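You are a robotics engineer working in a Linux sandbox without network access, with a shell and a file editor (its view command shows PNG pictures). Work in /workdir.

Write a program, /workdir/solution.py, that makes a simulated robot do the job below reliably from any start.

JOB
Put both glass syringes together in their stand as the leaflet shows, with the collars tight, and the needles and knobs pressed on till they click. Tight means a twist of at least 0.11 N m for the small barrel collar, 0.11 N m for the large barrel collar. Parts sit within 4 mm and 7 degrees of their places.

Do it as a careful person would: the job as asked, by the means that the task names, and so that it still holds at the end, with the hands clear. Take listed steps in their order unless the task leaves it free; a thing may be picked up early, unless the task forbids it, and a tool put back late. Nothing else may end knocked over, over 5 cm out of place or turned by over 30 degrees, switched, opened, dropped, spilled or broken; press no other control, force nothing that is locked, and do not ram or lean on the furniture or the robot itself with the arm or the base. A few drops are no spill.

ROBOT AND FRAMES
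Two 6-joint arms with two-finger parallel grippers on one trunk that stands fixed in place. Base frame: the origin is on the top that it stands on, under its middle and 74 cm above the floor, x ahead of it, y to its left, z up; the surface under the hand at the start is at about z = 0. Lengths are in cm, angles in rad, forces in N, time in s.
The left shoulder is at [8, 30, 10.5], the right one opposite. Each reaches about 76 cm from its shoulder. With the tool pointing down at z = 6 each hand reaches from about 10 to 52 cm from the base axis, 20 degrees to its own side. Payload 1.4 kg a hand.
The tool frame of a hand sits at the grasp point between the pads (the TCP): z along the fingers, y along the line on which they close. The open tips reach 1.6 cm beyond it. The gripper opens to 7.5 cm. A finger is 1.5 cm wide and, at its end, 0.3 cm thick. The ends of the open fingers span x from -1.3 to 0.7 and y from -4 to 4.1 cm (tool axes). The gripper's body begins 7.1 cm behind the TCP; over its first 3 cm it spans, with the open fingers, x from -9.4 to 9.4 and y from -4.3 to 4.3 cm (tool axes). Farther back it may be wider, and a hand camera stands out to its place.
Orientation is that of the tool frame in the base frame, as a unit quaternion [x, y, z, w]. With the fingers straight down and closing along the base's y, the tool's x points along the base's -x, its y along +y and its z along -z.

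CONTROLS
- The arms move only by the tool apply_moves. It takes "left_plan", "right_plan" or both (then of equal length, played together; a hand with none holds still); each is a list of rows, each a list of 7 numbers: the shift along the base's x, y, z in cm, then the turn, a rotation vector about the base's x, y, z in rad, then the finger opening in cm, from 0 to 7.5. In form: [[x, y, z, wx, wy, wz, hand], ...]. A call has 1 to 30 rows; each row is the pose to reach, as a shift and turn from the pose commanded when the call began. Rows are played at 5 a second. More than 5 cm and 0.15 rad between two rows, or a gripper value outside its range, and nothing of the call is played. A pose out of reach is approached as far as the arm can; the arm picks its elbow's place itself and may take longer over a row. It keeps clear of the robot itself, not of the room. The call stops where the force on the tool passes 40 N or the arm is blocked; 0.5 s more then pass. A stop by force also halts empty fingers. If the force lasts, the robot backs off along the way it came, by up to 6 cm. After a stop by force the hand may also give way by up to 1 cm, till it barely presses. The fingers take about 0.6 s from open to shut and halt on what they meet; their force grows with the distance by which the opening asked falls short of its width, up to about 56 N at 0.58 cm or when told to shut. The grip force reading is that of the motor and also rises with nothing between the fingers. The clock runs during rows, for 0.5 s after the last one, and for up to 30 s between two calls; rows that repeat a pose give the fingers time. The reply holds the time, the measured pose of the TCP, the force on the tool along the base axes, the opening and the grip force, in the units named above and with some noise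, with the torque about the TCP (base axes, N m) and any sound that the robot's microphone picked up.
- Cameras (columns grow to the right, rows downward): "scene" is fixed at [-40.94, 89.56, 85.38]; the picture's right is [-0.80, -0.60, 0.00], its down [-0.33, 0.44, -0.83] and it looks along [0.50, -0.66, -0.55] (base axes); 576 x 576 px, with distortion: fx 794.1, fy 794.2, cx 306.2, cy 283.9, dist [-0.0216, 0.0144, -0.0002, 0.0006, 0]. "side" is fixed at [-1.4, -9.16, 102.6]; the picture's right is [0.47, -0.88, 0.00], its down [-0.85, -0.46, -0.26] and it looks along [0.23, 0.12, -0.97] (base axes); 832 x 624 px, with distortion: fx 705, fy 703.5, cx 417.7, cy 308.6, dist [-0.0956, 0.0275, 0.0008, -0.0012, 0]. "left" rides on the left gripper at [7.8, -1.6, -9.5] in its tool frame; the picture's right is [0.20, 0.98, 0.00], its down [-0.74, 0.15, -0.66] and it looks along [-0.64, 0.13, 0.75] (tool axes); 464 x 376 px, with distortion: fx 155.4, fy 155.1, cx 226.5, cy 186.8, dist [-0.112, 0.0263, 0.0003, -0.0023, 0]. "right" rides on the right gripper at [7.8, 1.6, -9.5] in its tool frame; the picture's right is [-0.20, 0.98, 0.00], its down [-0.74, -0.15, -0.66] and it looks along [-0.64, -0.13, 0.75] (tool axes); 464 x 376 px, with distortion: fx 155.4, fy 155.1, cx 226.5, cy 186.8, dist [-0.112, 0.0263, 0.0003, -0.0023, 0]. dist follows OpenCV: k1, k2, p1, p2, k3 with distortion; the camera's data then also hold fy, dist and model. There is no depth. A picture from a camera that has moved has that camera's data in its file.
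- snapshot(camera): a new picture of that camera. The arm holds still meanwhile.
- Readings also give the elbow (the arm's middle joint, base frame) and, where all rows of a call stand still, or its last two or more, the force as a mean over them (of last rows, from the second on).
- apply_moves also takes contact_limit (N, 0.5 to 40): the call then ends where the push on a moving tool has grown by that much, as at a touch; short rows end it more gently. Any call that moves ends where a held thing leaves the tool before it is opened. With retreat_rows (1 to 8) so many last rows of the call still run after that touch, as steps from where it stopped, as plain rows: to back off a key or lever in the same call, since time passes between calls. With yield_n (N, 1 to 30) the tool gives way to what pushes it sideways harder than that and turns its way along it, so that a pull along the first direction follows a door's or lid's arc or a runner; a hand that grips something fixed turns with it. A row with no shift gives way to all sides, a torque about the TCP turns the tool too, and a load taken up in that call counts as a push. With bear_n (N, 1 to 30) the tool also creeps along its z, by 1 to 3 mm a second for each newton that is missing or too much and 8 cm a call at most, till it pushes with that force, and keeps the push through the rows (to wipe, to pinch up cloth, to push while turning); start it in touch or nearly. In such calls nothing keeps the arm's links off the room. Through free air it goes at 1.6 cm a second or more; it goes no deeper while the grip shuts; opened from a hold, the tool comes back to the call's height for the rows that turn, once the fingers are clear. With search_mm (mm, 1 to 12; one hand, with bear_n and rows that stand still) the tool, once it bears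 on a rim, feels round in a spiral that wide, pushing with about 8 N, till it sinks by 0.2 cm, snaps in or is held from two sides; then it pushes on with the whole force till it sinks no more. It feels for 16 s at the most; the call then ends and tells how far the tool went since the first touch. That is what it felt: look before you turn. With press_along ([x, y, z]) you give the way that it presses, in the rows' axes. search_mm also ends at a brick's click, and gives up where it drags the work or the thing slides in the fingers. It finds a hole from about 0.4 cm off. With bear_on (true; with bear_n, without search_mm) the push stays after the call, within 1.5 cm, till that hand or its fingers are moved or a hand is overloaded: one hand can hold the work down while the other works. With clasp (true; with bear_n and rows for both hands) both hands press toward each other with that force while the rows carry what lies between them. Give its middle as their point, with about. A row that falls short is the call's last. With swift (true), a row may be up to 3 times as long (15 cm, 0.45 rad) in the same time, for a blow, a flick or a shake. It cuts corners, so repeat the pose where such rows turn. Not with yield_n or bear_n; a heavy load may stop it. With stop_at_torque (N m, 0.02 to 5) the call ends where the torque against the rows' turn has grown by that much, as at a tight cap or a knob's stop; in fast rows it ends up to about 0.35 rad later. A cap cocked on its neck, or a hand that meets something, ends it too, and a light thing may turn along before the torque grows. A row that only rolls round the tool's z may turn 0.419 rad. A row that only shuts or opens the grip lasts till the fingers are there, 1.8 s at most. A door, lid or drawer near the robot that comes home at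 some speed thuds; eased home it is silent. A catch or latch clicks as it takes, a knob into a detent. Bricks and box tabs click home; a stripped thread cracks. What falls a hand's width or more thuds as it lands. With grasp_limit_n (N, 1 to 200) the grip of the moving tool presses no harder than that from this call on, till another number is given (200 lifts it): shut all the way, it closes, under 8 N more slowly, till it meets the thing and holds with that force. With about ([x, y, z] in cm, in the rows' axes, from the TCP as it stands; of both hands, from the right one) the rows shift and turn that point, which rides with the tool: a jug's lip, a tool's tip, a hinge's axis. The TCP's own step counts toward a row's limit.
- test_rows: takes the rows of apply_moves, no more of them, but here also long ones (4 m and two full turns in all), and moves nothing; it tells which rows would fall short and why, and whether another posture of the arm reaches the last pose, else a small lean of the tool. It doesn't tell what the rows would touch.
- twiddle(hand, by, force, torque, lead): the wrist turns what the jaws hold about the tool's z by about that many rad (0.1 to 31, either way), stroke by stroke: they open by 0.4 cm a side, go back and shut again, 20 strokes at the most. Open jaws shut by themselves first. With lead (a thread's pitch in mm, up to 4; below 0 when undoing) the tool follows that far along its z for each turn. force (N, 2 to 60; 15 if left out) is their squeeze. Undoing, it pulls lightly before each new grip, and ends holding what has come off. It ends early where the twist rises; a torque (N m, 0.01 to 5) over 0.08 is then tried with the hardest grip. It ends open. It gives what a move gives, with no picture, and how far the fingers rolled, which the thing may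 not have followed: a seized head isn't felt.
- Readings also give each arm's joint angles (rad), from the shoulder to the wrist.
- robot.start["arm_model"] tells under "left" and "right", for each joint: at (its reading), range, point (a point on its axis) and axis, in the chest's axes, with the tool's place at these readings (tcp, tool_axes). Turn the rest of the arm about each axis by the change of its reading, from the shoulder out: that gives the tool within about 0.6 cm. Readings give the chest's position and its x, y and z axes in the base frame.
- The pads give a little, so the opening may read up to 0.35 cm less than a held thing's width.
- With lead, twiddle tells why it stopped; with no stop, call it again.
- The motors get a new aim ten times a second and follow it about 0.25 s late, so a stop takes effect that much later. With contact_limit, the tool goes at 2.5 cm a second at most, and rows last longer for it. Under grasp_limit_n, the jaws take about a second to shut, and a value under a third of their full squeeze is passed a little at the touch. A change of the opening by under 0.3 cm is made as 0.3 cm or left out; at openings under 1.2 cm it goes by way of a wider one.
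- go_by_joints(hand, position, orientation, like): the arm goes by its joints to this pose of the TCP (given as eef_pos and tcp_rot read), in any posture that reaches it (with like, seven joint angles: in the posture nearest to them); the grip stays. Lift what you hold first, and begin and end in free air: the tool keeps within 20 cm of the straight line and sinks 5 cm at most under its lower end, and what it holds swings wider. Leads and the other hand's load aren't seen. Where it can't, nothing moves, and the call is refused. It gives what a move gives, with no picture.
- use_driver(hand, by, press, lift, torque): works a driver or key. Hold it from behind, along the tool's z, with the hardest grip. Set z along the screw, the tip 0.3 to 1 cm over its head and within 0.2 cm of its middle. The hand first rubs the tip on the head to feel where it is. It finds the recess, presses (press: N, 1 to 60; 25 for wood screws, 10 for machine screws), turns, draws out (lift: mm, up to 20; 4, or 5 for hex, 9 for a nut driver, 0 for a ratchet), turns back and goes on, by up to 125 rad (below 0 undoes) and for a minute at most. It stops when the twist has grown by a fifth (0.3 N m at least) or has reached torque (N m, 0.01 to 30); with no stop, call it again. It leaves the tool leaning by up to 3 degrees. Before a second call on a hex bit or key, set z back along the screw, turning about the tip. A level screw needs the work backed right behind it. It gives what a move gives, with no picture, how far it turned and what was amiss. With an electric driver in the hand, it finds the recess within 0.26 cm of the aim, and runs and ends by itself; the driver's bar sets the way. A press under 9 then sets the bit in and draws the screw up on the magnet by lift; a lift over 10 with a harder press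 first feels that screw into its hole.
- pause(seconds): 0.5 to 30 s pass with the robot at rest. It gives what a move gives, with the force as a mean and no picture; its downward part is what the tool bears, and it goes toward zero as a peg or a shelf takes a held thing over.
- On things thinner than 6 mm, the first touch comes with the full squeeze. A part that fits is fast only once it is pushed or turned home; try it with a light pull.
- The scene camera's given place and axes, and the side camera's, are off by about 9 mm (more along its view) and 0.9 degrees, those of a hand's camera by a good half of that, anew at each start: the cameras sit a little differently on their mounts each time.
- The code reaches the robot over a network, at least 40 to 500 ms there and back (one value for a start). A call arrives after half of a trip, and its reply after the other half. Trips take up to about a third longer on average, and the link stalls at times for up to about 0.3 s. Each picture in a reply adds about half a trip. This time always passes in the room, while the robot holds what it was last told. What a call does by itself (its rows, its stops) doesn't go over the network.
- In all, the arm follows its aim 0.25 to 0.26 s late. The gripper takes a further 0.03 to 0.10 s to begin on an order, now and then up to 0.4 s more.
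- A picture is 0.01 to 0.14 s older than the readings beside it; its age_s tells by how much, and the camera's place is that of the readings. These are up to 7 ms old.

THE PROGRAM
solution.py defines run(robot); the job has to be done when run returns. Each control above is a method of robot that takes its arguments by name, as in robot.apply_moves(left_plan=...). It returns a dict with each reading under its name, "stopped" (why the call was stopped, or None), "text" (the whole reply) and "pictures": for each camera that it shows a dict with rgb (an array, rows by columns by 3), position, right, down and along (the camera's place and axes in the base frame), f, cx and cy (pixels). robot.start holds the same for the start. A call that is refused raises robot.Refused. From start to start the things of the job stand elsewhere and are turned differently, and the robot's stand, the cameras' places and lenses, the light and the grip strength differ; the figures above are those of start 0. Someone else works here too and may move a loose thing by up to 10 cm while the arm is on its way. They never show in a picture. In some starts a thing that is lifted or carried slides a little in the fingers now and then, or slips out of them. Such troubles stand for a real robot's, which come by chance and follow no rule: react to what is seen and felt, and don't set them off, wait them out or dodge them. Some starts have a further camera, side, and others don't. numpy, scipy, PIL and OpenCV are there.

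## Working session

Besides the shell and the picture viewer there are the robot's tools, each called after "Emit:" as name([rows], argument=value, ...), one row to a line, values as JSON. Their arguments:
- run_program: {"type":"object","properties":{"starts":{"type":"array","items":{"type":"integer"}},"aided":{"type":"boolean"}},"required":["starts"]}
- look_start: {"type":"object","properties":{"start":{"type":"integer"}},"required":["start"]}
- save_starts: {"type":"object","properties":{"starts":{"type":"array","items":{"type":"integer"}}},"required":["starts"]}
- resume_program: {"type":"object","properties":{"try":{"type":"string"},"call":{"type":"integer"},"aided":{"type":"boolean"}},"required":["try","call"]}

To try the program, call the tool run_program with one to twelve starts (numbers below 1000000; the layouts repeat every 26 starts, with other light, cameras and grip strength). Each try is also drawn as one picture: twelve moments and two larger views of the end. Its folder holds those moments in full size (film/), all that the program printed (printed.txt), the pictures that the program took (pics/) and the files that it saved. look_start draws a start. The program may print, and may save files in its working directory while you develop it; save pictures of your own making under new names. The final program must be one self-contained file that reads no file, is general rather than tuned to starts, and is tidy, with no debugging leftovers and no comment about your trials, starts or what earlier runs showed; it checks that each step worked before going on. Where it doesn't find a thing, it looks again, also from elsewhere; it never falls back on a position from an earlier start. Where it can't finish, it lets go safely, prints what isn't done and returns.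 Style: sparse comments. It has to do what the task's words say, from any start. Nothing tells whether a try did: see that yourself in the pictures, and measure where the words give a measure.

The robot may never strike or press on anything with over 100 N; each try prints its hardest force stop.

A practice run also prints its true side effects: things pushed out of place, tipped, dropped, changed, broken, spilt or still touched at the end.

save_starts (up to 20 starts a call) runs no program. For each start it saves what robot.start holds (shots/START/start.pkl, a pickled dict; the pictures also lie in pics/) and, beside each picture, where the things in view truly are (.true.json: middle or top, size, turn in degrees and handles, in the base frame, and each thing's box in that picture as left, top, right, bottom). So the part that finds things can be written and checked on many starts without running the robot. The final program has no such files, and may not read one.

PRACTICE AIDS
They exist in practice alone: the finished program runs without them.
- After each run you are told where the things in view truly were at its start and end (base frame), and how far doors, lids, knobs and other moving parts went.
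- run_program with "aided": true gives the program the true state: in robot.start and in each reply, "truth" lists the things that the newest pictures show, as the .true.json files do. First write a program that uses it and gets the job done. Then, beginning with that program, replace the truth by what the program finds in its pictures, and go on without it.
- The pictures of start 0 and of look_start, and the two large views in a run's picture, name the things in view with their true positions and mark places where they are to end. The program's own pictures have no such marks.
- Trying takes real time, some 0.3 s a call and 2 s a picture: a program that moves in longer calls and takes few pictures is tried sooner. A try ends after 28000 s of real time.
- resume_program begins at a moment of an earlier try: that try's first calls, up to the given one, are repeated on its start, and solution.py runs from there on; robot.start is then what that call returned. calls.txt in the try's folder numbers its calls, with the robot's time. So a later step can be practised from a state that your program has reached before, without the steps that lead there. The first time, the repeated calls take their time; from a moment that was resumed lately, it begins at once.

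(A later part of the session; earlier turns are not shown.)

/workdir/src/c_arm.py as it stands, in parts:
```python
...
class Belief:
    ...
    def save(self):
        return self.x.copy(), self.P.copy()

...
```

```bash
cd /workdir && cat src/h_hands.py; ls runs/035_start100/pics | grep -v json | tr '\n' ' '; ls runs/035_start100/film
```

```text
# ---------------------------------------------------------------- picking up and putting in

Grasp = collections.namedtuple('Grasp', 'point depth tilts')
GRASPS = {'barrel': Grasp(vec(0, 0, .2), 3.0, (30, 36, 42, 50, 60)),
          'plunger': Grasp(vec(0, 0, .4), 2.5, (30, 36, 42, 50, 60)),
          'collar': Grasp(vec(.1, 0, .9), 1.08, (22, 27, 33, 40, 46)),
          'knob': Grasp(vec(.1, 0, .9), 1.25, (22, 27, 33, 40, 46))}
AWKWARD_TILTS = (22, 10, 0, -10, -18, -25, 33, 46)
HEADINGS = np.arange(0, 360, 7.5) * DEG
ASIDE = [(0, 0), (0, 0), (.13, 0), (-.13, 0), (0, .12), (0, -.12), (.26, 0), (-.26, 0), (0, .24), (0, -.24), (.4, 0), (-.4, 0)]
# A place for a part's foot, the height it comes down from, what it may touch, how hard it presses, what hangs under it.
Station = collections.namedtuple('Station', 'foot lift soft force below', defaults=(0, 0))
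# The point `tip` up a part's axis is to pass the point z, x of a holder.
Gate = collections.namedtuple('Gate', 'part tip holder z x', defaults=(0,))


def width(part):
    barrel = 2 * BARREL_RADIUS[part.size]
    return {'barrel': barrel, 'plunger': .5, 'collar': barrel + .8, 'knob': 2.4}[part.kind]


def fits(arm, part):
    return -.28 < arm.width - width(part) < .1


def grip_height(part, tilt, spare=0.0):
    """Where on the part's axis the grasp point lies when the fingertips reach their depth under its top."""
    grasp = GRASPS[part.kind]
    tips = max(x * math.sin(tilt) + z * math.cos(tilt) for x, z in ((-.6, 1.6), (.45, 1.6), (.85, 1.2)))
    return part.height - grasp.depth + spare + tips + (aim(0, tilt) @ grasp.point)[2]


def hold_of(arm):
    """The hand's tilt against the held part, and how high on it the grasp point lies."""
    (p, R), (foot, axes) = arm.pose(), arm.held.frame()
    x, _, z = -axes[:, 2] @ R
    return math.atan2(x, z), (p + R @ GRASPS[arm.held.kind].point - foot) @ axes[:, 2]


def heading_of(R):
    return math.atan2(-R[0, 1], R[1, 1])


class Hands(Eyes):
    def names(self, thing):
        return [t.name for t in self.scene.family(thing)]

    def rate(self, arm, part, tilt, height, station):
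        """Best score and tool axes for holding the part at a station."""
        point, R = GRASPS[part.kind].point, aim(HEADINGS, tilt)
        p = station.foot + (height + vec(0, station.lift))[:, None, None] * UP - R @ point
        links = arm.reach(p, np.broadcast_to(R, p.shape + (3,)))
        load = np.array([(*(point + (z - height) * aim(0, tilt)[2]), part.solids[:, 6].max() if z > 0 else .4)
                         for z in np.arange(.5 - station.below, part.height)])
        leeway, room = (.01, 0) if part.parent is arm else (.06, .3)
        gap = self.space(arm, station.soft, self.names(part), alone=True).gap(links, width(part) + 2, load, leeway).min(0)
        score = 1.5 * np.minimum(gap, 2) - arm.dislike(links).max(0)
        if station.force:
            pressing = np.nan_to_num(links[0] + arm.give(links[0], station.foot, station.force))
            score -= arm.dislike(pressing) + 4 * np.maximum(1.2 - own_gap(arm.hand, arm.to_motors(pressing)), 0)
        score[gap < room] = -50
        return score.max(), R[score.argmax()]

    def plan(self, part, stations, tilts=None):
        """Picks the hand, its grip height and its axes at each station; without tilts, for the grip that it has."""
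        if tilts is None:
            grips = [(part.parent, *hold_of(part.parent), 0)]
        else:
            grips = [(arm, tilt, grip_height(part, tilt), .25 * rank) for arm in self.arms.values()
                     for rank, tilt in enumerate(vec(*tilts) * DEG)]
        best = -30, None
        for arm, tilt, height, cost in grips:
            scores, turns = zip(*[self.rate(arm, part, tilt, height, station) for station in stations])
            score = (min(scores) + np.mean(scores)) / 2 - cost
            if min(scores) > -30 and score > best[0]:
                best = score, (arm, height, turns)
        if best[1] is None:
            raise NoRoom('no hand has room to move the ' + part.name)
        note('plan', part.name, best[1][0].hand, best[0], [(math.asin(-R[2, 0]) / DEG, heading_of(R) / DEG) for R in best[1][2]])
        return best[1]

    def fetch(self, part, *stations):
        """Gets the part into a hand that can take it to the stations; returns the hand and its axes at each."""
        if isinstance(part.parent, Arm):
            try:
                arm, _, turns = self.plan(part, stations)
                return arm, *turns
            except NoRoom:
                self.put_back(part.parent, *stations)
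        try:
            arm, *turns = self.pick(part, stations, GRASPS[part.kind].tilts)
        except NoRoom:
            if part.parent:
                raise
            self.set_down(self.pick(part, (), AWKWARD_TILTS)[0], *stations)
            arm, *turns = self.pick(part, stations, GRASPS[part.kind].tilts)
        return arm, *turns

    def source(self, part):
        """The station at which a part is lifted out."""
        below = self.scene.overhang(part)
        if part.parent is None:
            return Station(part.point(0), 5, ['table'])
        top = part.parent.point(part.parent.height)[2]
        return Station(part.point(0), max(top - part.point(-below)[2] + 2, 4.5), self.names(part.root) + ['table'], 0, below)

    def glide(self, arm, goal, rises, within=.04, at_most=.4):
        """Comes down to goal(0) by these heights over it, and corrects until the TCP is there."""
        rest = arm.push.copy()
        for rise in list(rises) + [0] * 6:
            p, R = goal(rise)
            miss = p - arm.pose()[0]
            if rise == 0 and norm(miss[:2]) < within and abs(miss[2]) < .1 and norm(log_rot(R @ arm.pose()[1].T)) < .008:
                break
            self.nudge(arm, p, R)
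            if rest[2] - arm.push[2] > 1.1 or norm((rest - arm.push)[:2]) > 2.5:
                self.nudge(arm, *arm.pose(), rest - arm.push)
                raise Blocked('the %s hand met something' % arm.hand)
        miss = goal(0)[0] - arm.pose()[0]
        note('   glide miss', miss, log_rot(goal(0)[1] @ arm.pose()[1].T) / DEG, 'lag', (rest - arm.push)[:3])
        if norm(miss) > at_most:
            self.nudge(arm, *arm.pose(), rest - arm.push)
            raise Blocked('the %s hand does not get to its place' % arm.hand)

    def ease(self, arm, rest):
        """Takes back what the hand has been asked to go down beyond where it is."""
        self.nudge(arm, *arm.pose(), np.r_[0, 0, max(rest - arm.push[2], 0), 0, 0, 0])

    def close_on(self, arm, part):
        self.grip(arm, 0, 20)
        self.grip(arm, 0)
        note('   width', arm.width)
        return fits(arm, part)

    def pick(self, part, stations, tilts):
        grasp, source = GRASPS[part.kind], self.source(part)
        arm, height, (R, *turns) = self.plan(part, (source, *stations), tilts)

        def goal(rise):
            return part.point(height) + rise * UP - R @ grasp.point, R

        self.grip(arm, width(part) + 2)
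        self.make_way(arm, arm.reach(*goal(0))[None])
        self.travel(arm, arm.reach(*goal(min(source.lift, 6))))
        self.observe([arm], part)
        self.line(arm, *goal(grasp.depth + 1))
        self.observe([arm], part)
        self.glide(arm, goal, (1.8, .8, .3), .06)
        if not self.close_on(arm, part):
            twin = self.scene[OTHER[part.size] + ' ' + part.kind]
            if part.parent is twin.parent is None and fits(arm, twin):
                part.swap(twin)
            else:
                part.root.found = False
            self.let_go(arm, grasp.depth + 2)
            raise Trouble('the fingers did not close on the ' + part.name)
        self.take(arm, part, height)
        self.raise_part(arm, source.lift, source.lift - 1.5 if part.home else 0)
        return arm, *turns

    def take(self, arm, part, height):
        """Believes the part centred between the fingers."""
        (p, R), (foot, axes), grip = arm.pose(), part.frame(), part.point(height)
        part.home = part.parent
        if part.home:
            part.home_x, _, part.home_z = part.home.local(foot)
            self.jostle(part.home)
        across = R[:, 1]
        up = unit(axes[:, 2] - across * (axes[:, 2] @ across))
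        grip = grip - across * ((grip - p) @ across)
        part.put(arm, grip - height * up, np.c_[np.cross(across, up), across, up], vec(.17, .03, .1, .3 * DEG, 1.2 * DEG, 0), height)
        arm.held, arm.grip_width = part, arm.width
        self.weigh(arm)

    def jostle(self, thing):
        thing.root.wander(.17)

    def raise_part(self, arm, lift, careful):
        """Straight up, the first cm in small corrected steps."""
        p, R = arm.pose()
        for rise in np.arange(.4, careful, .7):
            self.nudge(arm, p + rise * UP, R)
        self.line(arm, p + lift * UP, R, pace=.9)

    def let_go(self, arm, rise, spare=1.6):
        arm.held, arm.load = None, NO_LOAD
        self.grip(arm, min(arm.width + spare, 7.5))
        p, R = arm.pose()
        self.nudge(arm, p + .6 * UP, R)
        self.line(arm, p + rise * UP, R)

    def withdraw(self, arm):
        """Opens empty fingers a little and takes the hand straight out into free air."""
        if not arm.held and arm.opening == 0:
            self.grip(arm, min(arm.width + 1.6, 7.5))
        p, R = arm.pose()
        level = R[2, 2] > -.45 and not arm.held
        way = np.arange(14)[:, None] * (.15 * UP - R[:, 2] if level else UP)
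        far = np.argmax(np.minimum(self.space(arm, alone=True).gap(arm.reach(p + way, R), leeway=0), 1.8))
        if far and level:
            self.line(arm, p + way[far], R)
        elif far:
            self.raise_part(arm, far, far - 1.5 if arm.held else 1)

    def through(self, arm, R, gate, aside=np.zeros(3)):
        """For a height over the gate: the TCP's pose, near the axes R, at which the held part stands upright there."""
        def goal(rise):
            p0, R0 = arm.pose()
            level = exp_rot(np.cross(R @ R0.T @ arm.held.frame()[1][:, 2], UP)) @ R
            place = gate.holder.point(gate.z, gate.x) + aside + rise * UP
            return place - level @ R0.T @ (gate.part.point(gate.tip) - p0), level
        return goal

    def present(self, arm, R, gate, depth, above=2.2):
        """Brings the held part over a gate, and the other hand to where it sees both from the side."""
        other, goal = self.arms[OTHER[arm.hand]], self.through(arm, R, gate)
        stroke = np.array([arm.reach(*goal(rise)) for rise in np.linspace(above, -depth, 4)])
        self.make_way(arm, stroke)
        self.travel(arm, arm.reach(*goal(above)))
        self.watchers = [arm]
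        self.observe(self.watchers, gate.holder)
        points = np.array([gate.holder.point(gate.z, gate.x), gate.part.point(gate.tip)])
        with contextlib.suppress(Trouble):
            self.face(points, [other], [points[0] - arm.lens(arm.links)[0]], keep_clear=np.vstack(arm.spheres(stroke)))
            self.watchers = [other, arm]
        note('   watchers', len(self.watchers))
        self.observe(self.watchers, gate.holder)

    def lower(self, arm, goal, depth, step, strain):
        """Goes down from goal(0) by steps, until it is this deep or lags by strain cm. Returns how deep it got."""
        rest, got = arm.push[2], goal(0)[0][2] - arm.pose()[0][2]
        trace = []  # dev
        while got < depth - .03 and rest - arm.push[2] < strain:
            self.nudge(arm, *goal(-got - min(step, depth - got + .1)))
            got = goal(0)[0][2] - arm.pose()[0][2]
            trace.append('%.2f/%.2f(%.0f;%.2f)' % (got, rest - arm.push[2], arm.force[2], norm((goal(-got)[0] - arm.pose()[0])[:2])))  # dev
        note('   lower', *trace)
        if got < depth - .03:
            self.ease(arm, rest)
        return got

    def enter(self, arm, R, gate, depth, offsets=ASIDE):
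        """Passes a tip this deep through a gate; where it is stopped, looks again and tries a little aside."""
        for offset in offsets:
            goal = self.through(arm, R, gate, rot(2, heading_of(R)) @ vec(*offset, 0))
            with contextlib.suppress(Blocked):
                self.glide(arm, lambda rise: goal(rise + .25), (.5,))
                if self.lower(arm, goal, depth, .2, .8) > depth - .15:
                    return goal
            note('   stopped at the gate', offset)
            self.raise_part(arm, 1.2, 1)
            self.observe(self.watchers, gate.holder)
        raise Trouble('the %s does not go into the %s' % (gate.part.name, gate.holder.name))

    def put_in(self, arm, R, gate, rest):
        """Sinks the held part through the gate till its foot rests at that height of the holder, and lets go."""
        part, full = gate.part, gate.z - gate.tip - rest
        goal = self.enter(arm, R, gate, min(.5, full - .1))
        self.lower(arm, goal, full - .3, .5, 1.1)
        if abs(self.lower(arm, goal, full + .5, .25, .55) - full) > .35:
            raise Trouble('the %s does not go home in the %s' % (part.name, gate.holder.name))
        part.seat(gate.holder, rest, gate.x, spread_of(.04, .08, 1), gate.tip + .6)
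        self.jostle(gate.holder)
        self.let_go(arm, 5)

    def put_back(self, arm, *stations):
        """Returns the held part to its holder, or to a free place on the table."""
        part = arm.held
        if part.home is None:
            return self.set_down(arm, *stations)
        below = self.scene.overhang(part)
        lift = part.home.height - part.home_z + below + 2.2
        _, _, (R,) = self.plan(part, [Station(part.home.point(part.home_z, part.home_x), lift, self.names(part.home.root), 0, below)])
        self.return_to(arm, R, part.home, part.home_z, part.home_x)

    def return_to(self, arm, R, holder, z, x):
        """Puts the held barrel or plunger into a hole of a block or the stand."""
        part, *hanging = self.scene.family(arm.held)
        gate = Gate(part, NOZZLE * (part.kind == 'barrel'), holder, holder.height, x)
        if not hanging:
            self.present(arm, R, gate, 2.2, 2 + gate.tip)
        elif holder.kind == 'block':
            gate = gate._replace(tip=-NEEDLE_OUT)
            self.present(arm, R, gate, 3.8)
        else:
            self.present(arm, R, Gate(hanging[0], 0, holder, holder.height, x), 9)
            self.enter(arm, R, Gate(hanging[0], 0, holder, BRIDGE_TOP, x), .6)
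            part.home, part.home_x, part.home_z = holder, x, z
        self.put_in(arm, R, gate, z)

    def set_down(self, arm, *stations):
        """Stands the held part on a free spot from where a hand can take it to the stations."""
        part, below = arm.held, self.scene.overhang(arm.held)
        solids = np.vstack([s for name, s in self.scene.solids().items() if name != 'table'] + [ROBOT_FEET])
        room = np.minimum(solid_gaps(TABLE_CELLS + UP, solids).min(1), 7) - .12 * norm(TABLE_CELLS - [30, 20 * SIDE[arm.hand], 0])
        for _ in range(20):
            spot = Station(TABLE_CELLS[room.argmax()] + below * UP, 5, ['table'], 0, below)
            room[norm(TABLE_CELLS - TABLE_CELLS[room.argmax()]) < 6] = -99
            with contextlib.suppress(NoRoom):
                self.plan(part, (spot, *stations), GRASPS[part.kind].tilts)
                _, _, (R,) = self.plan(part, [spot])
                break
        else:
            raise NoRoom('no free spot for the ' + part.name)
        goal = self.through(arm, R, Gate(part, 0, Spot(spot.foot), 0))
        self.travel(arm, arm.reach(*goal(4)))
        self.observe([arm])
        self.line(arm, *goal(1.2))
        self.lower(arm, goal, 1, .25, .55)
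        part.put(None, part.point(0) * [1, 1, 0], np.eye(3), spread_of(.2, 0, 0))
        self.let_go(arm, 5)

    def press(self, arm, goal, tip, deepest, force):
        """Presses straight down ever harder till a click, and eases off. Tells if it clicked."""
        rest, drift, heard = arm.push.copy(), np.zeros(6), len(self.sounds)

        def bear(push):
            links, point = arm.links, arm.held.point(tip)
            arm.strain = joint_torques(arm.hand, links, point, push * UP)[1:5]
            p, R = goal(arm.pose()[0][2] - goal(0)[0][2])
            here = forward(arm.hand, arm.motors)
            drift[:] += .4 * row_between(here, arm.aimed(p, R))
            bent = row_between(here, forward(arm.hand, arm.motors + arm.give(links, point, push)))
            self.nudge(arm, p, R, rest + bent + drift - arm.push)
            miss = goal(0)[0] - arm.pose()[0]
            note('     press %d: %.2f (%.0f; %.2f; %.1f)' % (push, miss[2], arm.force[2], norm(miss[:2]), norm(log_rot(R @ arm.pose()[1].T)) / DEG))
            return norm(miss[:2]) < .6 and miss[2] < deepest

        def clicked():
            return any('snap' in sound or 'click' in sound for sound in self.sounds[heard:])

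        try:
            for push in range(3, force + 1, 3):
                if not bear(push) or clicked():
                    break
            bear(push / 2)
            bear(0)
        except Dropped:
            raise
        except Trouble:
            note('   press ended')
            self.ease(arm, rest[2])
        finally:
            arm.strain = np.zeros(4)
        return clicked()

    def click_on(self, arm, R, gate, lead_in, depth, forces):
        """Presses the held part on to a push fit that it enters freely by lead_in, once for each force."""
        for attempt, force in enumerate(forces):
            self.glide(arm, lambda rise: self.through(arm, R, gate)(rise + .9), (), .15)
            self.observe(self.watchers, gate.holder)
            goal = self.enter(arm, R, gate, lead_in, ASIDE[attempt + (attempt > 0):])
            self.lower(arm, goal, depth + .3, .2, .5)
            if self.press(arm, goal, gate.tip, depth + .8, force):
                return
            self.raise_part(arm, depth + 1.2, 2)
        raise Trouble('the %s did not click on to the %s' % (gate.part.name, gate.holder.name))
000_left.png 000_right.png 000_scene.png 000_side.png 006_left.png 010_left.png 014_left.png 017_left.png 022_left.png 026_left.png 030_left.png 032_right.png 036_right.png 040_right.png 044_right.png 048_right.png 052_right.png 056_right.png 061_left.png 063_left.png 065_left.png 068_left.png 071_left.png 074_left.png 090_left.png 093_right.png 094_left.png 117_left.png 121_left.png 123_left.png 138_left.png 141_right.png 142_left.png 164_left.png 168_left.png 170_left.png 186_left.png 188_right.png 189_left.png 191_right.png 192_left.png 222_right.png 223_left.png 229_left.png 231_right.png 232_left.png 234_right.png 235_left.png 263_right.png 264_left.png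 285_right.png 286_left.png 291_right.png 295_right.png 298_left.png 301_right.png 304_right.png 308_left.png 311_right.png 314_right.png 318_left.png 321_right.png 324_right.png 327_left.png 330_left.png 332_right.png 333_left.png 00_0s.png
01_25s.png
02_47s.png
03_73s.png
04_117s.png
05_148s.png
06_174s.png
07_216s.png
08_270s.png
09_336s.png
10_394s.png
11_474s.png
```

```bash
cd /workdir && cat src/f_rig.py; cat build.sh
```

```text
# ---------------------------------------------------------------- moving and looking

def row_between(a, b):
    return np.r_[b[0] - a[0], log_rot(b[1] @ a[1].T)]


class Rig:
    def __init__(self, robot):
        self.robot, self.belief = robot, Belief()
        self.arms = {hand: Arm(hand, self.belief, robot.start) for hand in SIDE}
        self.scene = Scene(self.belief, min(self.arms['right'].pose()[0][1] - 9, -42))
        self.sounds, self.watchers = [], []
        self.random = np.random.default_rng(0)

    def play(self, arm, rows, **options):
        """Plays rows of shift and turn; returns why they were stopped, if they were."""
        before = forward(arm.hand, arm.motors)
        plan = [[*map(float, row), float(arm.opening)] for row in rows]
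        try:
            reply = self.robot.apply_moves(**{arm.hand + '_plan': plan}, **options)
        except self.robot.Refused as refusal:
            raise Trouble('a move was refused: %s' % refusal)
        for each in self.arms.values():
            each.read(reply)
        if reply.get('heard'):
            self.sounds.append(str(reply['heard']))
        stopped = reply.get('stopped') or ('out of reach' if 'out of reach' in reply['text'] else None)
        if stopped == 'out of reach':
            arm.shunned.append(arm.links)
        arm.push = np.zeros(6) if stopped else arm.push + rows[-1] - row_between(before, forward(arm.hand, arm.motors))
        if arm.held and ('left the tool' in (stopped or '') or arm.width < arm.grip_width - .3):
            raise Dropped('the %s left the fingers' % self.lose(arm).name)
        return stopped

    def lose(self, arm):
        """A part that falls while it is still in its hole is back at home; any other has to be looked for."""
        part, home = arm.held, arm.held.home
        foot = part.point(-self.scene.overhang(part))
        arm.held, arm.load = None, NO_LOAD
        if home and norm((foot - home.point(0, part.home_x))[:2]) < 1.5 and foot[2] < home.height + 3:
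            part.seat(home, part.home_z, part.home_x, spread_of(.1, .1, 3), 1)
        else:
            part.put(None, foot * [1, 1, 0], np.eye(3), np.zeros(6))
            part.found, part.ever_found = False, True
        return part

    def grip(self, arm, opening, force=200):
        arm.opening = opening
        self.play(arm, np.zeros((1, 6)), grasp_limit_n=force)

    def follow(self, arm, links, pace, **options):
        """Goes through link angles from where the arm is, by at most pace cm a row."""
        motors = arm.to_motors(links)
        motors[-1] = arm.to_motors(links[-1], arm.play_at(motors[-1, 0]))
        motors = np.vstack([arm.motors, motors])
        p, R = forward(arm.hand, motors)
        turn = np.maximum(norm(log_rot(R[1:] @ np.swapaxes(R[:-1], 1, 2))), .8 * abs(np.diff(motors, axis=0)).max(1))
        s = np.r_[0, np.cumsum(np.maximum(norm(np.diff(p, axis=0)) / pace, turn / min(.125, .06 * pace)) + 1e-6)]
        n = math.ceil(s[-1]) + (s[-1] > 2)
        steps = np.minimum(1, .5 * np.minimum(np.arange(n) + 1, n - np.arange(n)))
        marks = np.cumsum(steps) / steps.sum() * s[-1]
        p, R = forward(arm.hand, np.array([np.interp(marks, s, angle) for angle in motors.T]).T)
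        poses = list(zip(p, R)) + [(p[-1], R[-1])]
        origin = forward(arm.hand, arm.motors)
        for i in range(0, len(poses), 30):
            chunk = poses[i:i + 30]
            stopped = self.play(arm, [row_between(origin, pose) for pose in chunk], **options)
            if stopped:
                return stopped
            origin = chunk[-1]
        return None

    def line(self, arm, p, R=None, pace=1.5, within=None):
        """Straight move through free air, repeated until the TCP is within so many cm."""
        R = arm.pose()[1] if R is None else R
        for _ in range(7 if within else 1):
            p0, R0 = arm.pose()
            t = np.linspace(0, 1, 2 + int(norm(p - p0) + 20 * norm(log_rot(R @ R0.T))))[1:, None]
            links = arm.reach(p0 + t * (p - p0), Rotation.from_rotvec(t * log_rot(R @ R0.T)).as_matrix() @ R0)
            if arm.leeway(links).min() < -.03:
                raise Trouble('a straight move is out of reach')
            stopped = self.follow(arm, links, pace)
            if stopped:
                raise Trouble(stopped)
            if within and norm(arm.pose()[0] - p) < within:
                break
        if norm(arm.pose()[0] - p) > 1.2:
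            raise Trouble('the %s hand fell short' % arm.hand)

    def nudge(self, arm, p, R, more=np.zeros(6)):
        """One short move by what the TCP lacks of the pose, and more."""
        row = row_between(forward(arm.hand, arm.motors), arm.aimed(p, R)) + more
        n = math.ceil(max(norm(row[:3]) / .8, norm(row[3:]) / .05, .1))
        stopped = self.play(arm, np.linspace(0, 1, n + 1)[1:, None] * row)
        if stopped:
            raise Trouble(stopped)

    def space(self, arm, soft=(), without=(), alone=False):
        other = None if alone else self.arms[OTHER[arm.hand]].spheres()
        return Space(arm, self.scene.solids(without), other, soft)

    def vias(self, arm, ends, n):
        p, R = arm.pose(np.array(ends))
        near = [arm.reach(p + rise * UP - back * R[..., 2] * [1, 1, 0], R) for rise in (0, 3, 7, 12) for back in (0, 6, 14)][1:]
        u = self.random.uniform
        turn, r = -SIDE[arm.hand] * u(-.6, 1.7, n), u(18, 46, n)
        high = pivot(arm.hand) + np.c_[r * np.cos(turn), r * np.sin(turn), u(8, 28, n)]
        return np.vstack(near + [arm.reach(high, aim(turn + u(-.7, .7, n), u(.3, 1.3, n)))])

    def travel(self, arm, goal, room=2.5, may_ask=True):
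        """Planned move to the link angles goal; the other hand makes way if it has to."""
        other = self.arms[OTHER[arm.hand]]
        if arm.leeway(goal) < 0:
            raise Trouble('a pose is out of the %s hand\'s reach' % arm.hand)
        if may_ask:
            self.make_way(arm, goal[None])
        for n, share in ((90, 1), (260, .6)):
            way = self.space(arm).route(arm.links, goal, self.vias(arm, (arm.links, goal), n), room * share)
            if way:
                break
            if may_ask and not other.held:
                self.park(other)
        else:
            arm.shunned.append(goal)
            raise Trouble('no clear way for the %s hand' % arm.hand)
        links = np.vstack([np.linspace(a, b, 3 + int(abs(b - a).max() / .03))[1:] for a, b in zip(way, way[1:])])
        stopped = self.follow(arm, links, 2.6 if arm.held else 3.6)
        if stopped or norm(arm.pose()[0] - arm.pose(goal)[0]) > 2:
            arm.shunned.append(goal)
            raise Trouble('the %s hand was held up: %s' % (arm.hand, stopped))

    def make_way(self, arm, links):
        other = self.arms[OTHER[arm.hand]]
        if not other.held and mutual_gap(arm.spheres(links), other.spheres()).min() < 3:
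            self.park(other)

    def park(self, arm):
        """Raises the hand over its own side of the table."""
        turn, r, z = np.array(list(itertools.product(SIDE[arm.hand] * vec(.6, .3, 0, -.2), (24, 29), (25, 29)))).T
        links = arm.reach(pivot(arm.hand) * [1, 1, 0] + np.c_[r * np.cos(turn), r * np.sin(turn), z], aim(turn, 45 * DEG))
        best = links[np.argmax(np.minimum(self.space(arm).gap(links), 4) + SIDE[arm.hand] * turn - .01 * r)]
        if abs(best - arm.links).max() > .1:
            self.travel(arm, best, may_ask=False)

    def unfold(self):
        """Leans both arms back from where they start, clear of whatever stands on the table."""
        for arm in self.arms.values():
            self.follow(arm, arm.links - np.linspace(.1, 1, 10)[:, None] * vec(0, .45, 0, 0, 0, 0), 3)
            self.park(arm)
#!/bin/bash
# build.sh            -> final ; build.sh "{cfg}" -> with development hooks
cd /workdir
python3 - "$1" <<'P'
import sys,glob
s=''.join(open(f).read() for f in sorted(glob.glob('src/*.py')))
if sys.argv[1]: s+=open('dev/hook.py').read().replace('__CFG__',sys.argv[1])
else: s=''.join(l for l in s.splitlines(True) if not l.strip().startswith('note(') and not l.rstrip().endswith('# dev'))
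open('solution.py','w').write(s)
P
python3 -m py_compile solution.py && wc -l solution.py
```

```bash
cd /workdir && python3 - <<'P'
from PIL import Image, ImageDraw
names=['188_right','189_left','191_right','192_left','222_right','223_left','229_left','231_right','232_left','234_right','235_left','263_right','264_left','285_right','286_left']
W=Image.new('RGB',(5*400,3*400))
for i,n in enumerate(names):
    im=Image.open('runs/035_start100/pics/%s.png'%n).convert('RGB')
    w,h=im.size
    c=im.crop((w//2-90,h//2-110,w//2+90,h//2+70)).resize((400,400),Image.LANCZOS)
    ImageDraw.Draw(c).text((4,4),n,fill=(255,255,0))
    W.paste(c,(i%5*400,i//5*400))
W.save('dev/m100.png')
P
```

```text
(no output)
```

View /workdir/dev/m100.png

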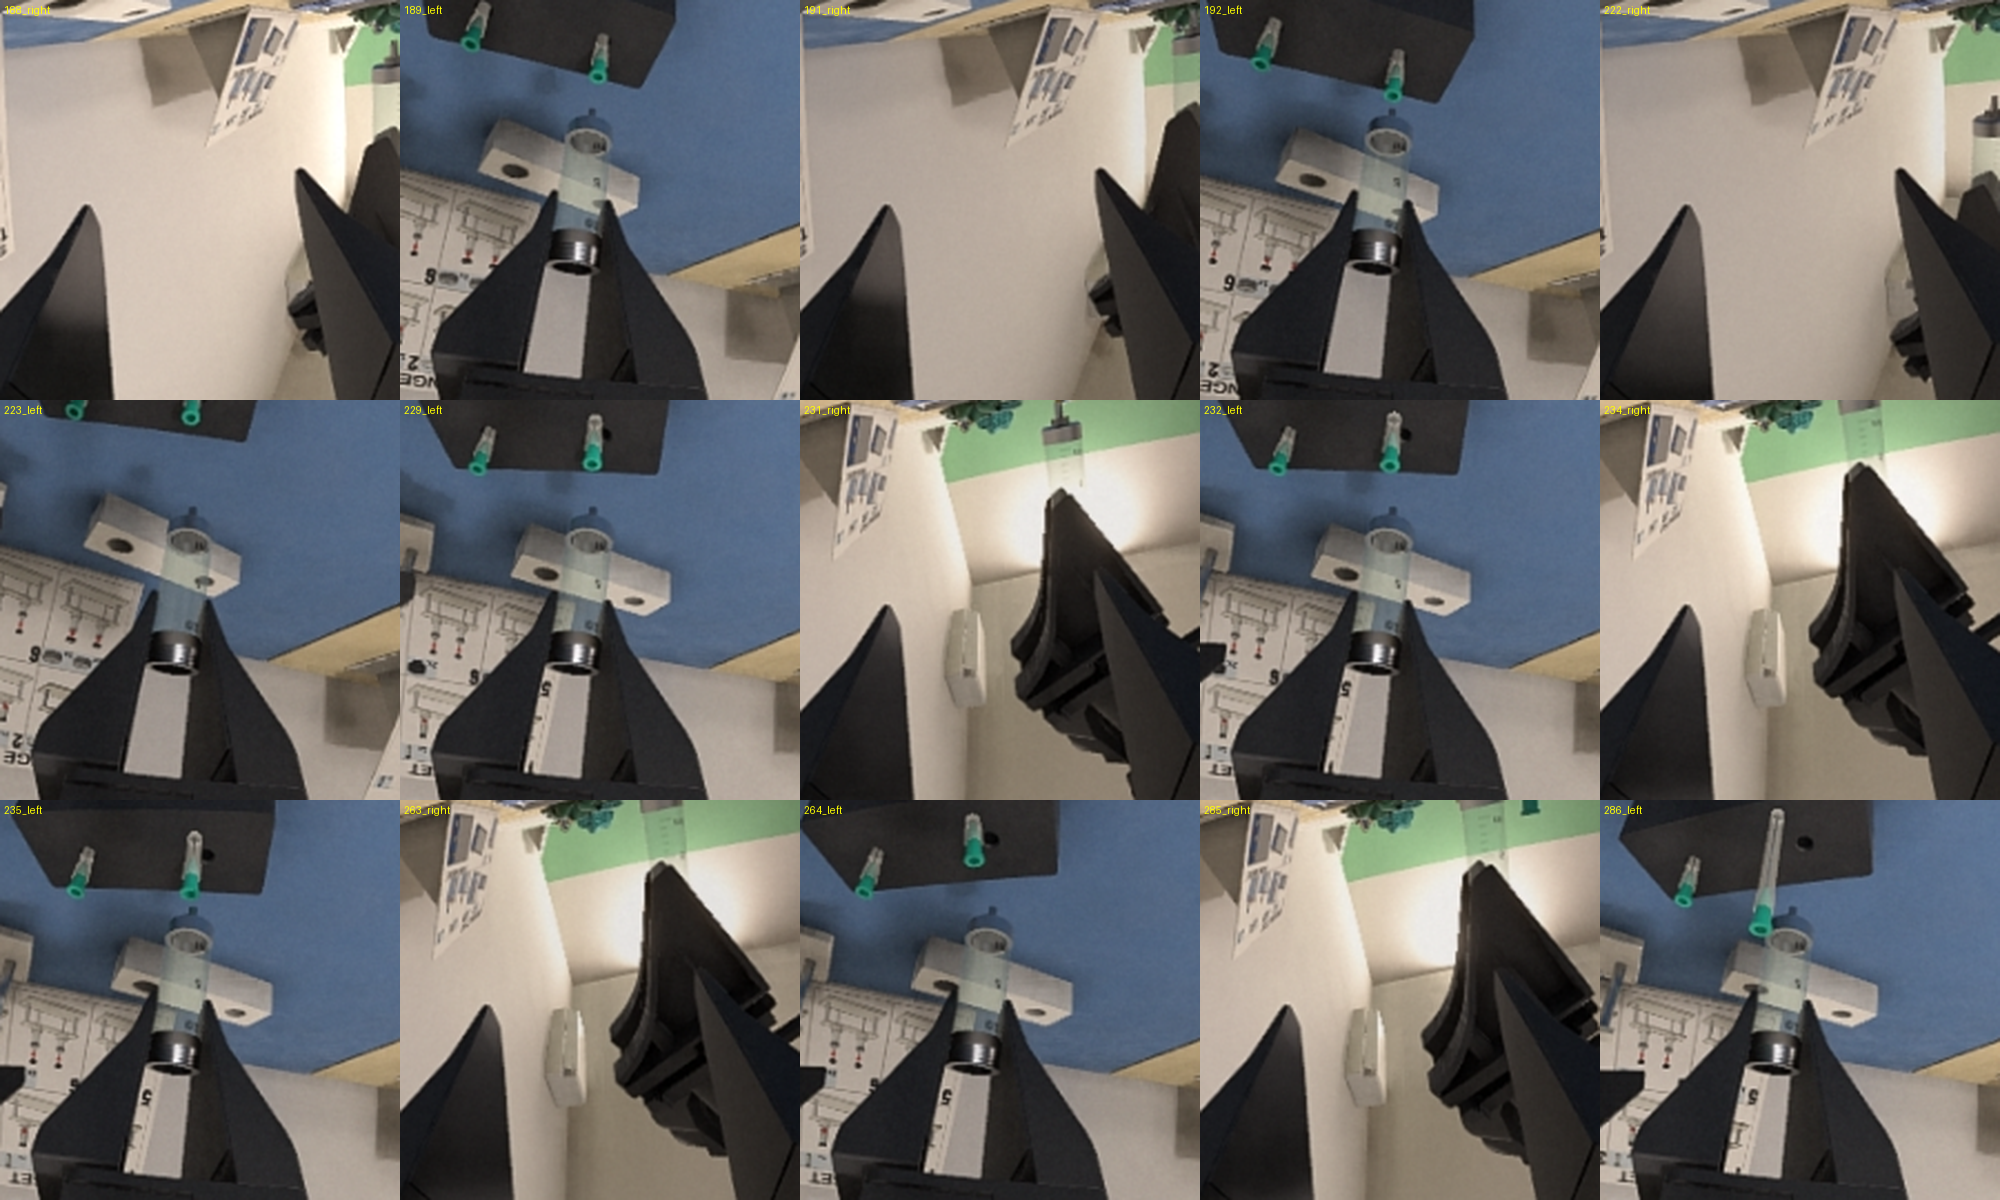

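```bash
cd /workdir && python3 - <<'P'
from PIL import Image, ImageDraw
names=['188_right','191_right','222_right','231_right','234_right','263_right','285_right','192_left','223_left']
W=Image.new('RGB',(3*660,3*535))
for i,n in enumerate(names):
    im=Image.open('runs/035_start100/pics/%s.png'%n).convert('RGB')
    c=im.rotate(180).resize((660,535),Image.LANCZOS)
    ImageDraw.Draw(c).text((4,4),n,fill=(255,255,0))
    W.paste(c,(i%3*660,i//3*535))
W.save('dev/m100.png')
P
cat dev/hook.py
```

```text
# ================================================================ development hooks
import sys, pickle, time, os, traceback
sys.path.insert(0, '/workdir/dev')
from base import guard
np.set_printoptions(precision=2, suppress=True, linewidth=250)
CFG = __CFG__
DEV = dict(calls=0, t=0, truth={}, log=open('log.txt', 'w', buffering=1), done=[])


def fmt(w):
    if isinstance(w, (float, np.floating)): return '%.2f' % w
    if isinstance(w, (list, tuple)): return '[' + ' '.join(map(fmt, w)) + ']'
    return str(w)


def note(*words):
    DEV['log'].write('[%d %.0fs] ' % (DEV['calls'], DEV['t']) + ' '.join(map(fmt, words)) + '\n')


_print = print
def print(*a):
    note('PRINT', *a); _print(*a)


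class Proxy:
    def __init__(s, r): s.r, s.start, s.Refused = r, r.start, r.Refused
    def __getattr__(s, name):
        def call(**k):
            rep = getattr(s.r, name)(**k)
            DEV['calls'] += 1; DEV['t'] = rep.get('t', DEV['t'])
            if rep.get('truth'): DEV['truth'] = rep['truth']
            if rep.get('stopped') or rep.get('heard'): note('   !!', rep.get('stopped'), rep.get('heard'))
            if 'would meet' in rep.get('text', '') or 'fell short' in rep.get('text', '') or 'out of reach' in rep.get('text', ''): note('   !! text', [l for l in rep['text'].split('\n') if 'reach' in l or 'short' in l])
            if DEV['calls'] > CFG.get('max_calls', 4000): raise SystemExit
            return rep
        return call


def true_of(thing):
    key = {'collar': thing.size + ' barrel collar', 'barrel': thing.size + ' syringe barrel', 'plunger': thing.size + ' syringe plunger', 'needle': 'syringe needle', 'knob': 'thumb knob'}.get(thing.kind, thing.name)
    T = [t for t in DEV['truth'] if key in t['name']]
    return min(T, key=lambda t: norm(vec(*t['centre']) - thing.point(thing.height / 2))) if T else None


def truly(collar):
    T = [true_of(t) for t in (collar.parent, collar)]
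    return [T[0]['yaw'], T[1]['yaw'], T[1]['centre'][2]] if all(T) else ''


def dump(job, f):
    r, job.robot = job.robot, None
    pickle.dump((job, DEV['calls']), open(f, 'wb')); job.robot = r


_observe, _fit_standing, _play = Eyes.observe, Eyes.fit_standing, Rig.play
def fit_standing(self, views):
    for v in views: v.smooth_ = v.__dict__.pop('smooth')
    keep = self.first; self.first = None
    r, self.robot = self.robot, None
    smooth = [v.__dict__.pop('smooth_') for v in views]
    pickle.dump((self, views, DEV['truth']), open('o%04d.pkl' % DEV['calls'], 'wb'))
    self.first, self.robot = keep, r
    for v, s in zip(views, smooth): v.smooth = s
    DEV['views'] = views
    return _fit_standing(self, views)
Eyes.fit_standing = fit_standing


def observe(self, arms, *needed):
    DEV['views'] = []
    try:
        return _observe(self, arms, *needed)
    finally:
        for k, view in enumerate(DEV['views']):
            things = [t for t in self.scene.known() if t.kind != 'leaflet']
            out = []
            for t, s in zip(things, self.scene.support(view, things)):
                if len(s) <= 8 or norm(t.point(0) - view.eye) > 28: continue
                key = true_of(t)
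                out.append('%s%s %.2f/%d' % (t.name[0], t.kind[:3], s.mean(), len(s)) + (' %s' % (t.point(t.height / 2) - key['centre']).round(1) + ('t%d' % key['tilt'] if key['tilt'] % 180 else '') if key else ''))
            note('   see', view.arm.hand, ' | '.join(out).replace('  ', ' ').replace('[ ', '['))
            im = cv2.resize((255 * (view.rgb[..., ::-1] / 255.) ** .8).astype(np.uint8), None, fx=3, fy=3, interpolation=cv2.INTER_CUBIC)
            for P, _ in self.scene.edges(view, things):
                for u in view.project(P): cv2.circle(im, tuple(np.round(((u + .5) * 3 - .5) * 8).astype(int).tolist()), 8, (0, 0, 255), -1, cv2.LINE_AA, 3)
            cv2.imwrite('o%04d%s.jpg' % (DEV['calls'], view.arm.hand[0]), im[::-1, ::-1])
Eyes.observe = observe


def play(self, arm, rows, **options):
    part = arm.held
    try:
        return _play(self, arm, rows, **options)
    finally:
        if part is not None and DEV['truth']:
            key = true_of(part)
            if key:
                d = vec(*key['centre']) - arm.pose()[0]
                last = DEV.get('inhand')
                if last and last[0] is part and last[2] == DEV['calls'] - 1 and (abs(d[2] - last[1][2]) > .3 or abs(key['tilt'] - last[3]) > 2) and np.abs(np.array(rows)[:, 3:]).max() < .1 or arm.held is None:
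                    note('   SLIP?', part.name, 'rel', last and last[1], d, 'tilt', key['tilt'], 'centre', key['centre'], 'width', arm.width)
                DEV['inhand'] = part, d, DEV['calls'], key['tilt']
Rig.play = play


def finished(self, name):
    DEV['done'].append(name); note('=== DONE', name)
    dump(self, 'ck%04d.pkl' % DEV['calls'])
    if CFG.get('until') == name: raise SystemExit
Job.finished = finished


def run(robot):
    guard(CFG.get('guard', 5000)); t0 = time.time()
    if __name__ not in sys.modules:
        import types; m = types.ModuleType(__name__); m.__dict__.update(globals()); sys.modules[__name__] = m
    if CFG.get('resume'):
        class U(pickle.Unpickler):
            def find_class(s, m, n): return globals()[n] if n in globals() and not m.startswith(('numpy', 'scipy', 'builtins', 'collections', 'copyreg')) else super().find_class(m, n)
        job, DEV['calls'] = U(open(CFG['resume'], 'rb')).load(); job.robot = Proxy(robot)
        job.__dict__.setdefault('checked', set()); job.__dict__.setdefault('surveyed', True)
        for name, shape in shapes().items():
            t = job.scene[name]; t.opaque, t.solids = np.array(shape[0], float), np.array(shape[0] + shape[1], float); t.__dict__.setdefault('undone', False); t.__dict__.setdefault('stuck_at', -math.inf)
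    else:
        job = Job(Proxy(robot))
    try:
        exec(CFG.get('do', 'job.work(); job.leave(); print([title(*s) for s in job.open_steps()])'))
    except SystemExit: pass
    except Trouble as e: print('Not finished:', e)
    except Exception: print(traceback.format_exc()[-900:])
    print('done', len(DEV['done']), DEV['done'][-1:], 'calls', DEV['calls'], 'real %.0f' % (time.time() - t0))
```

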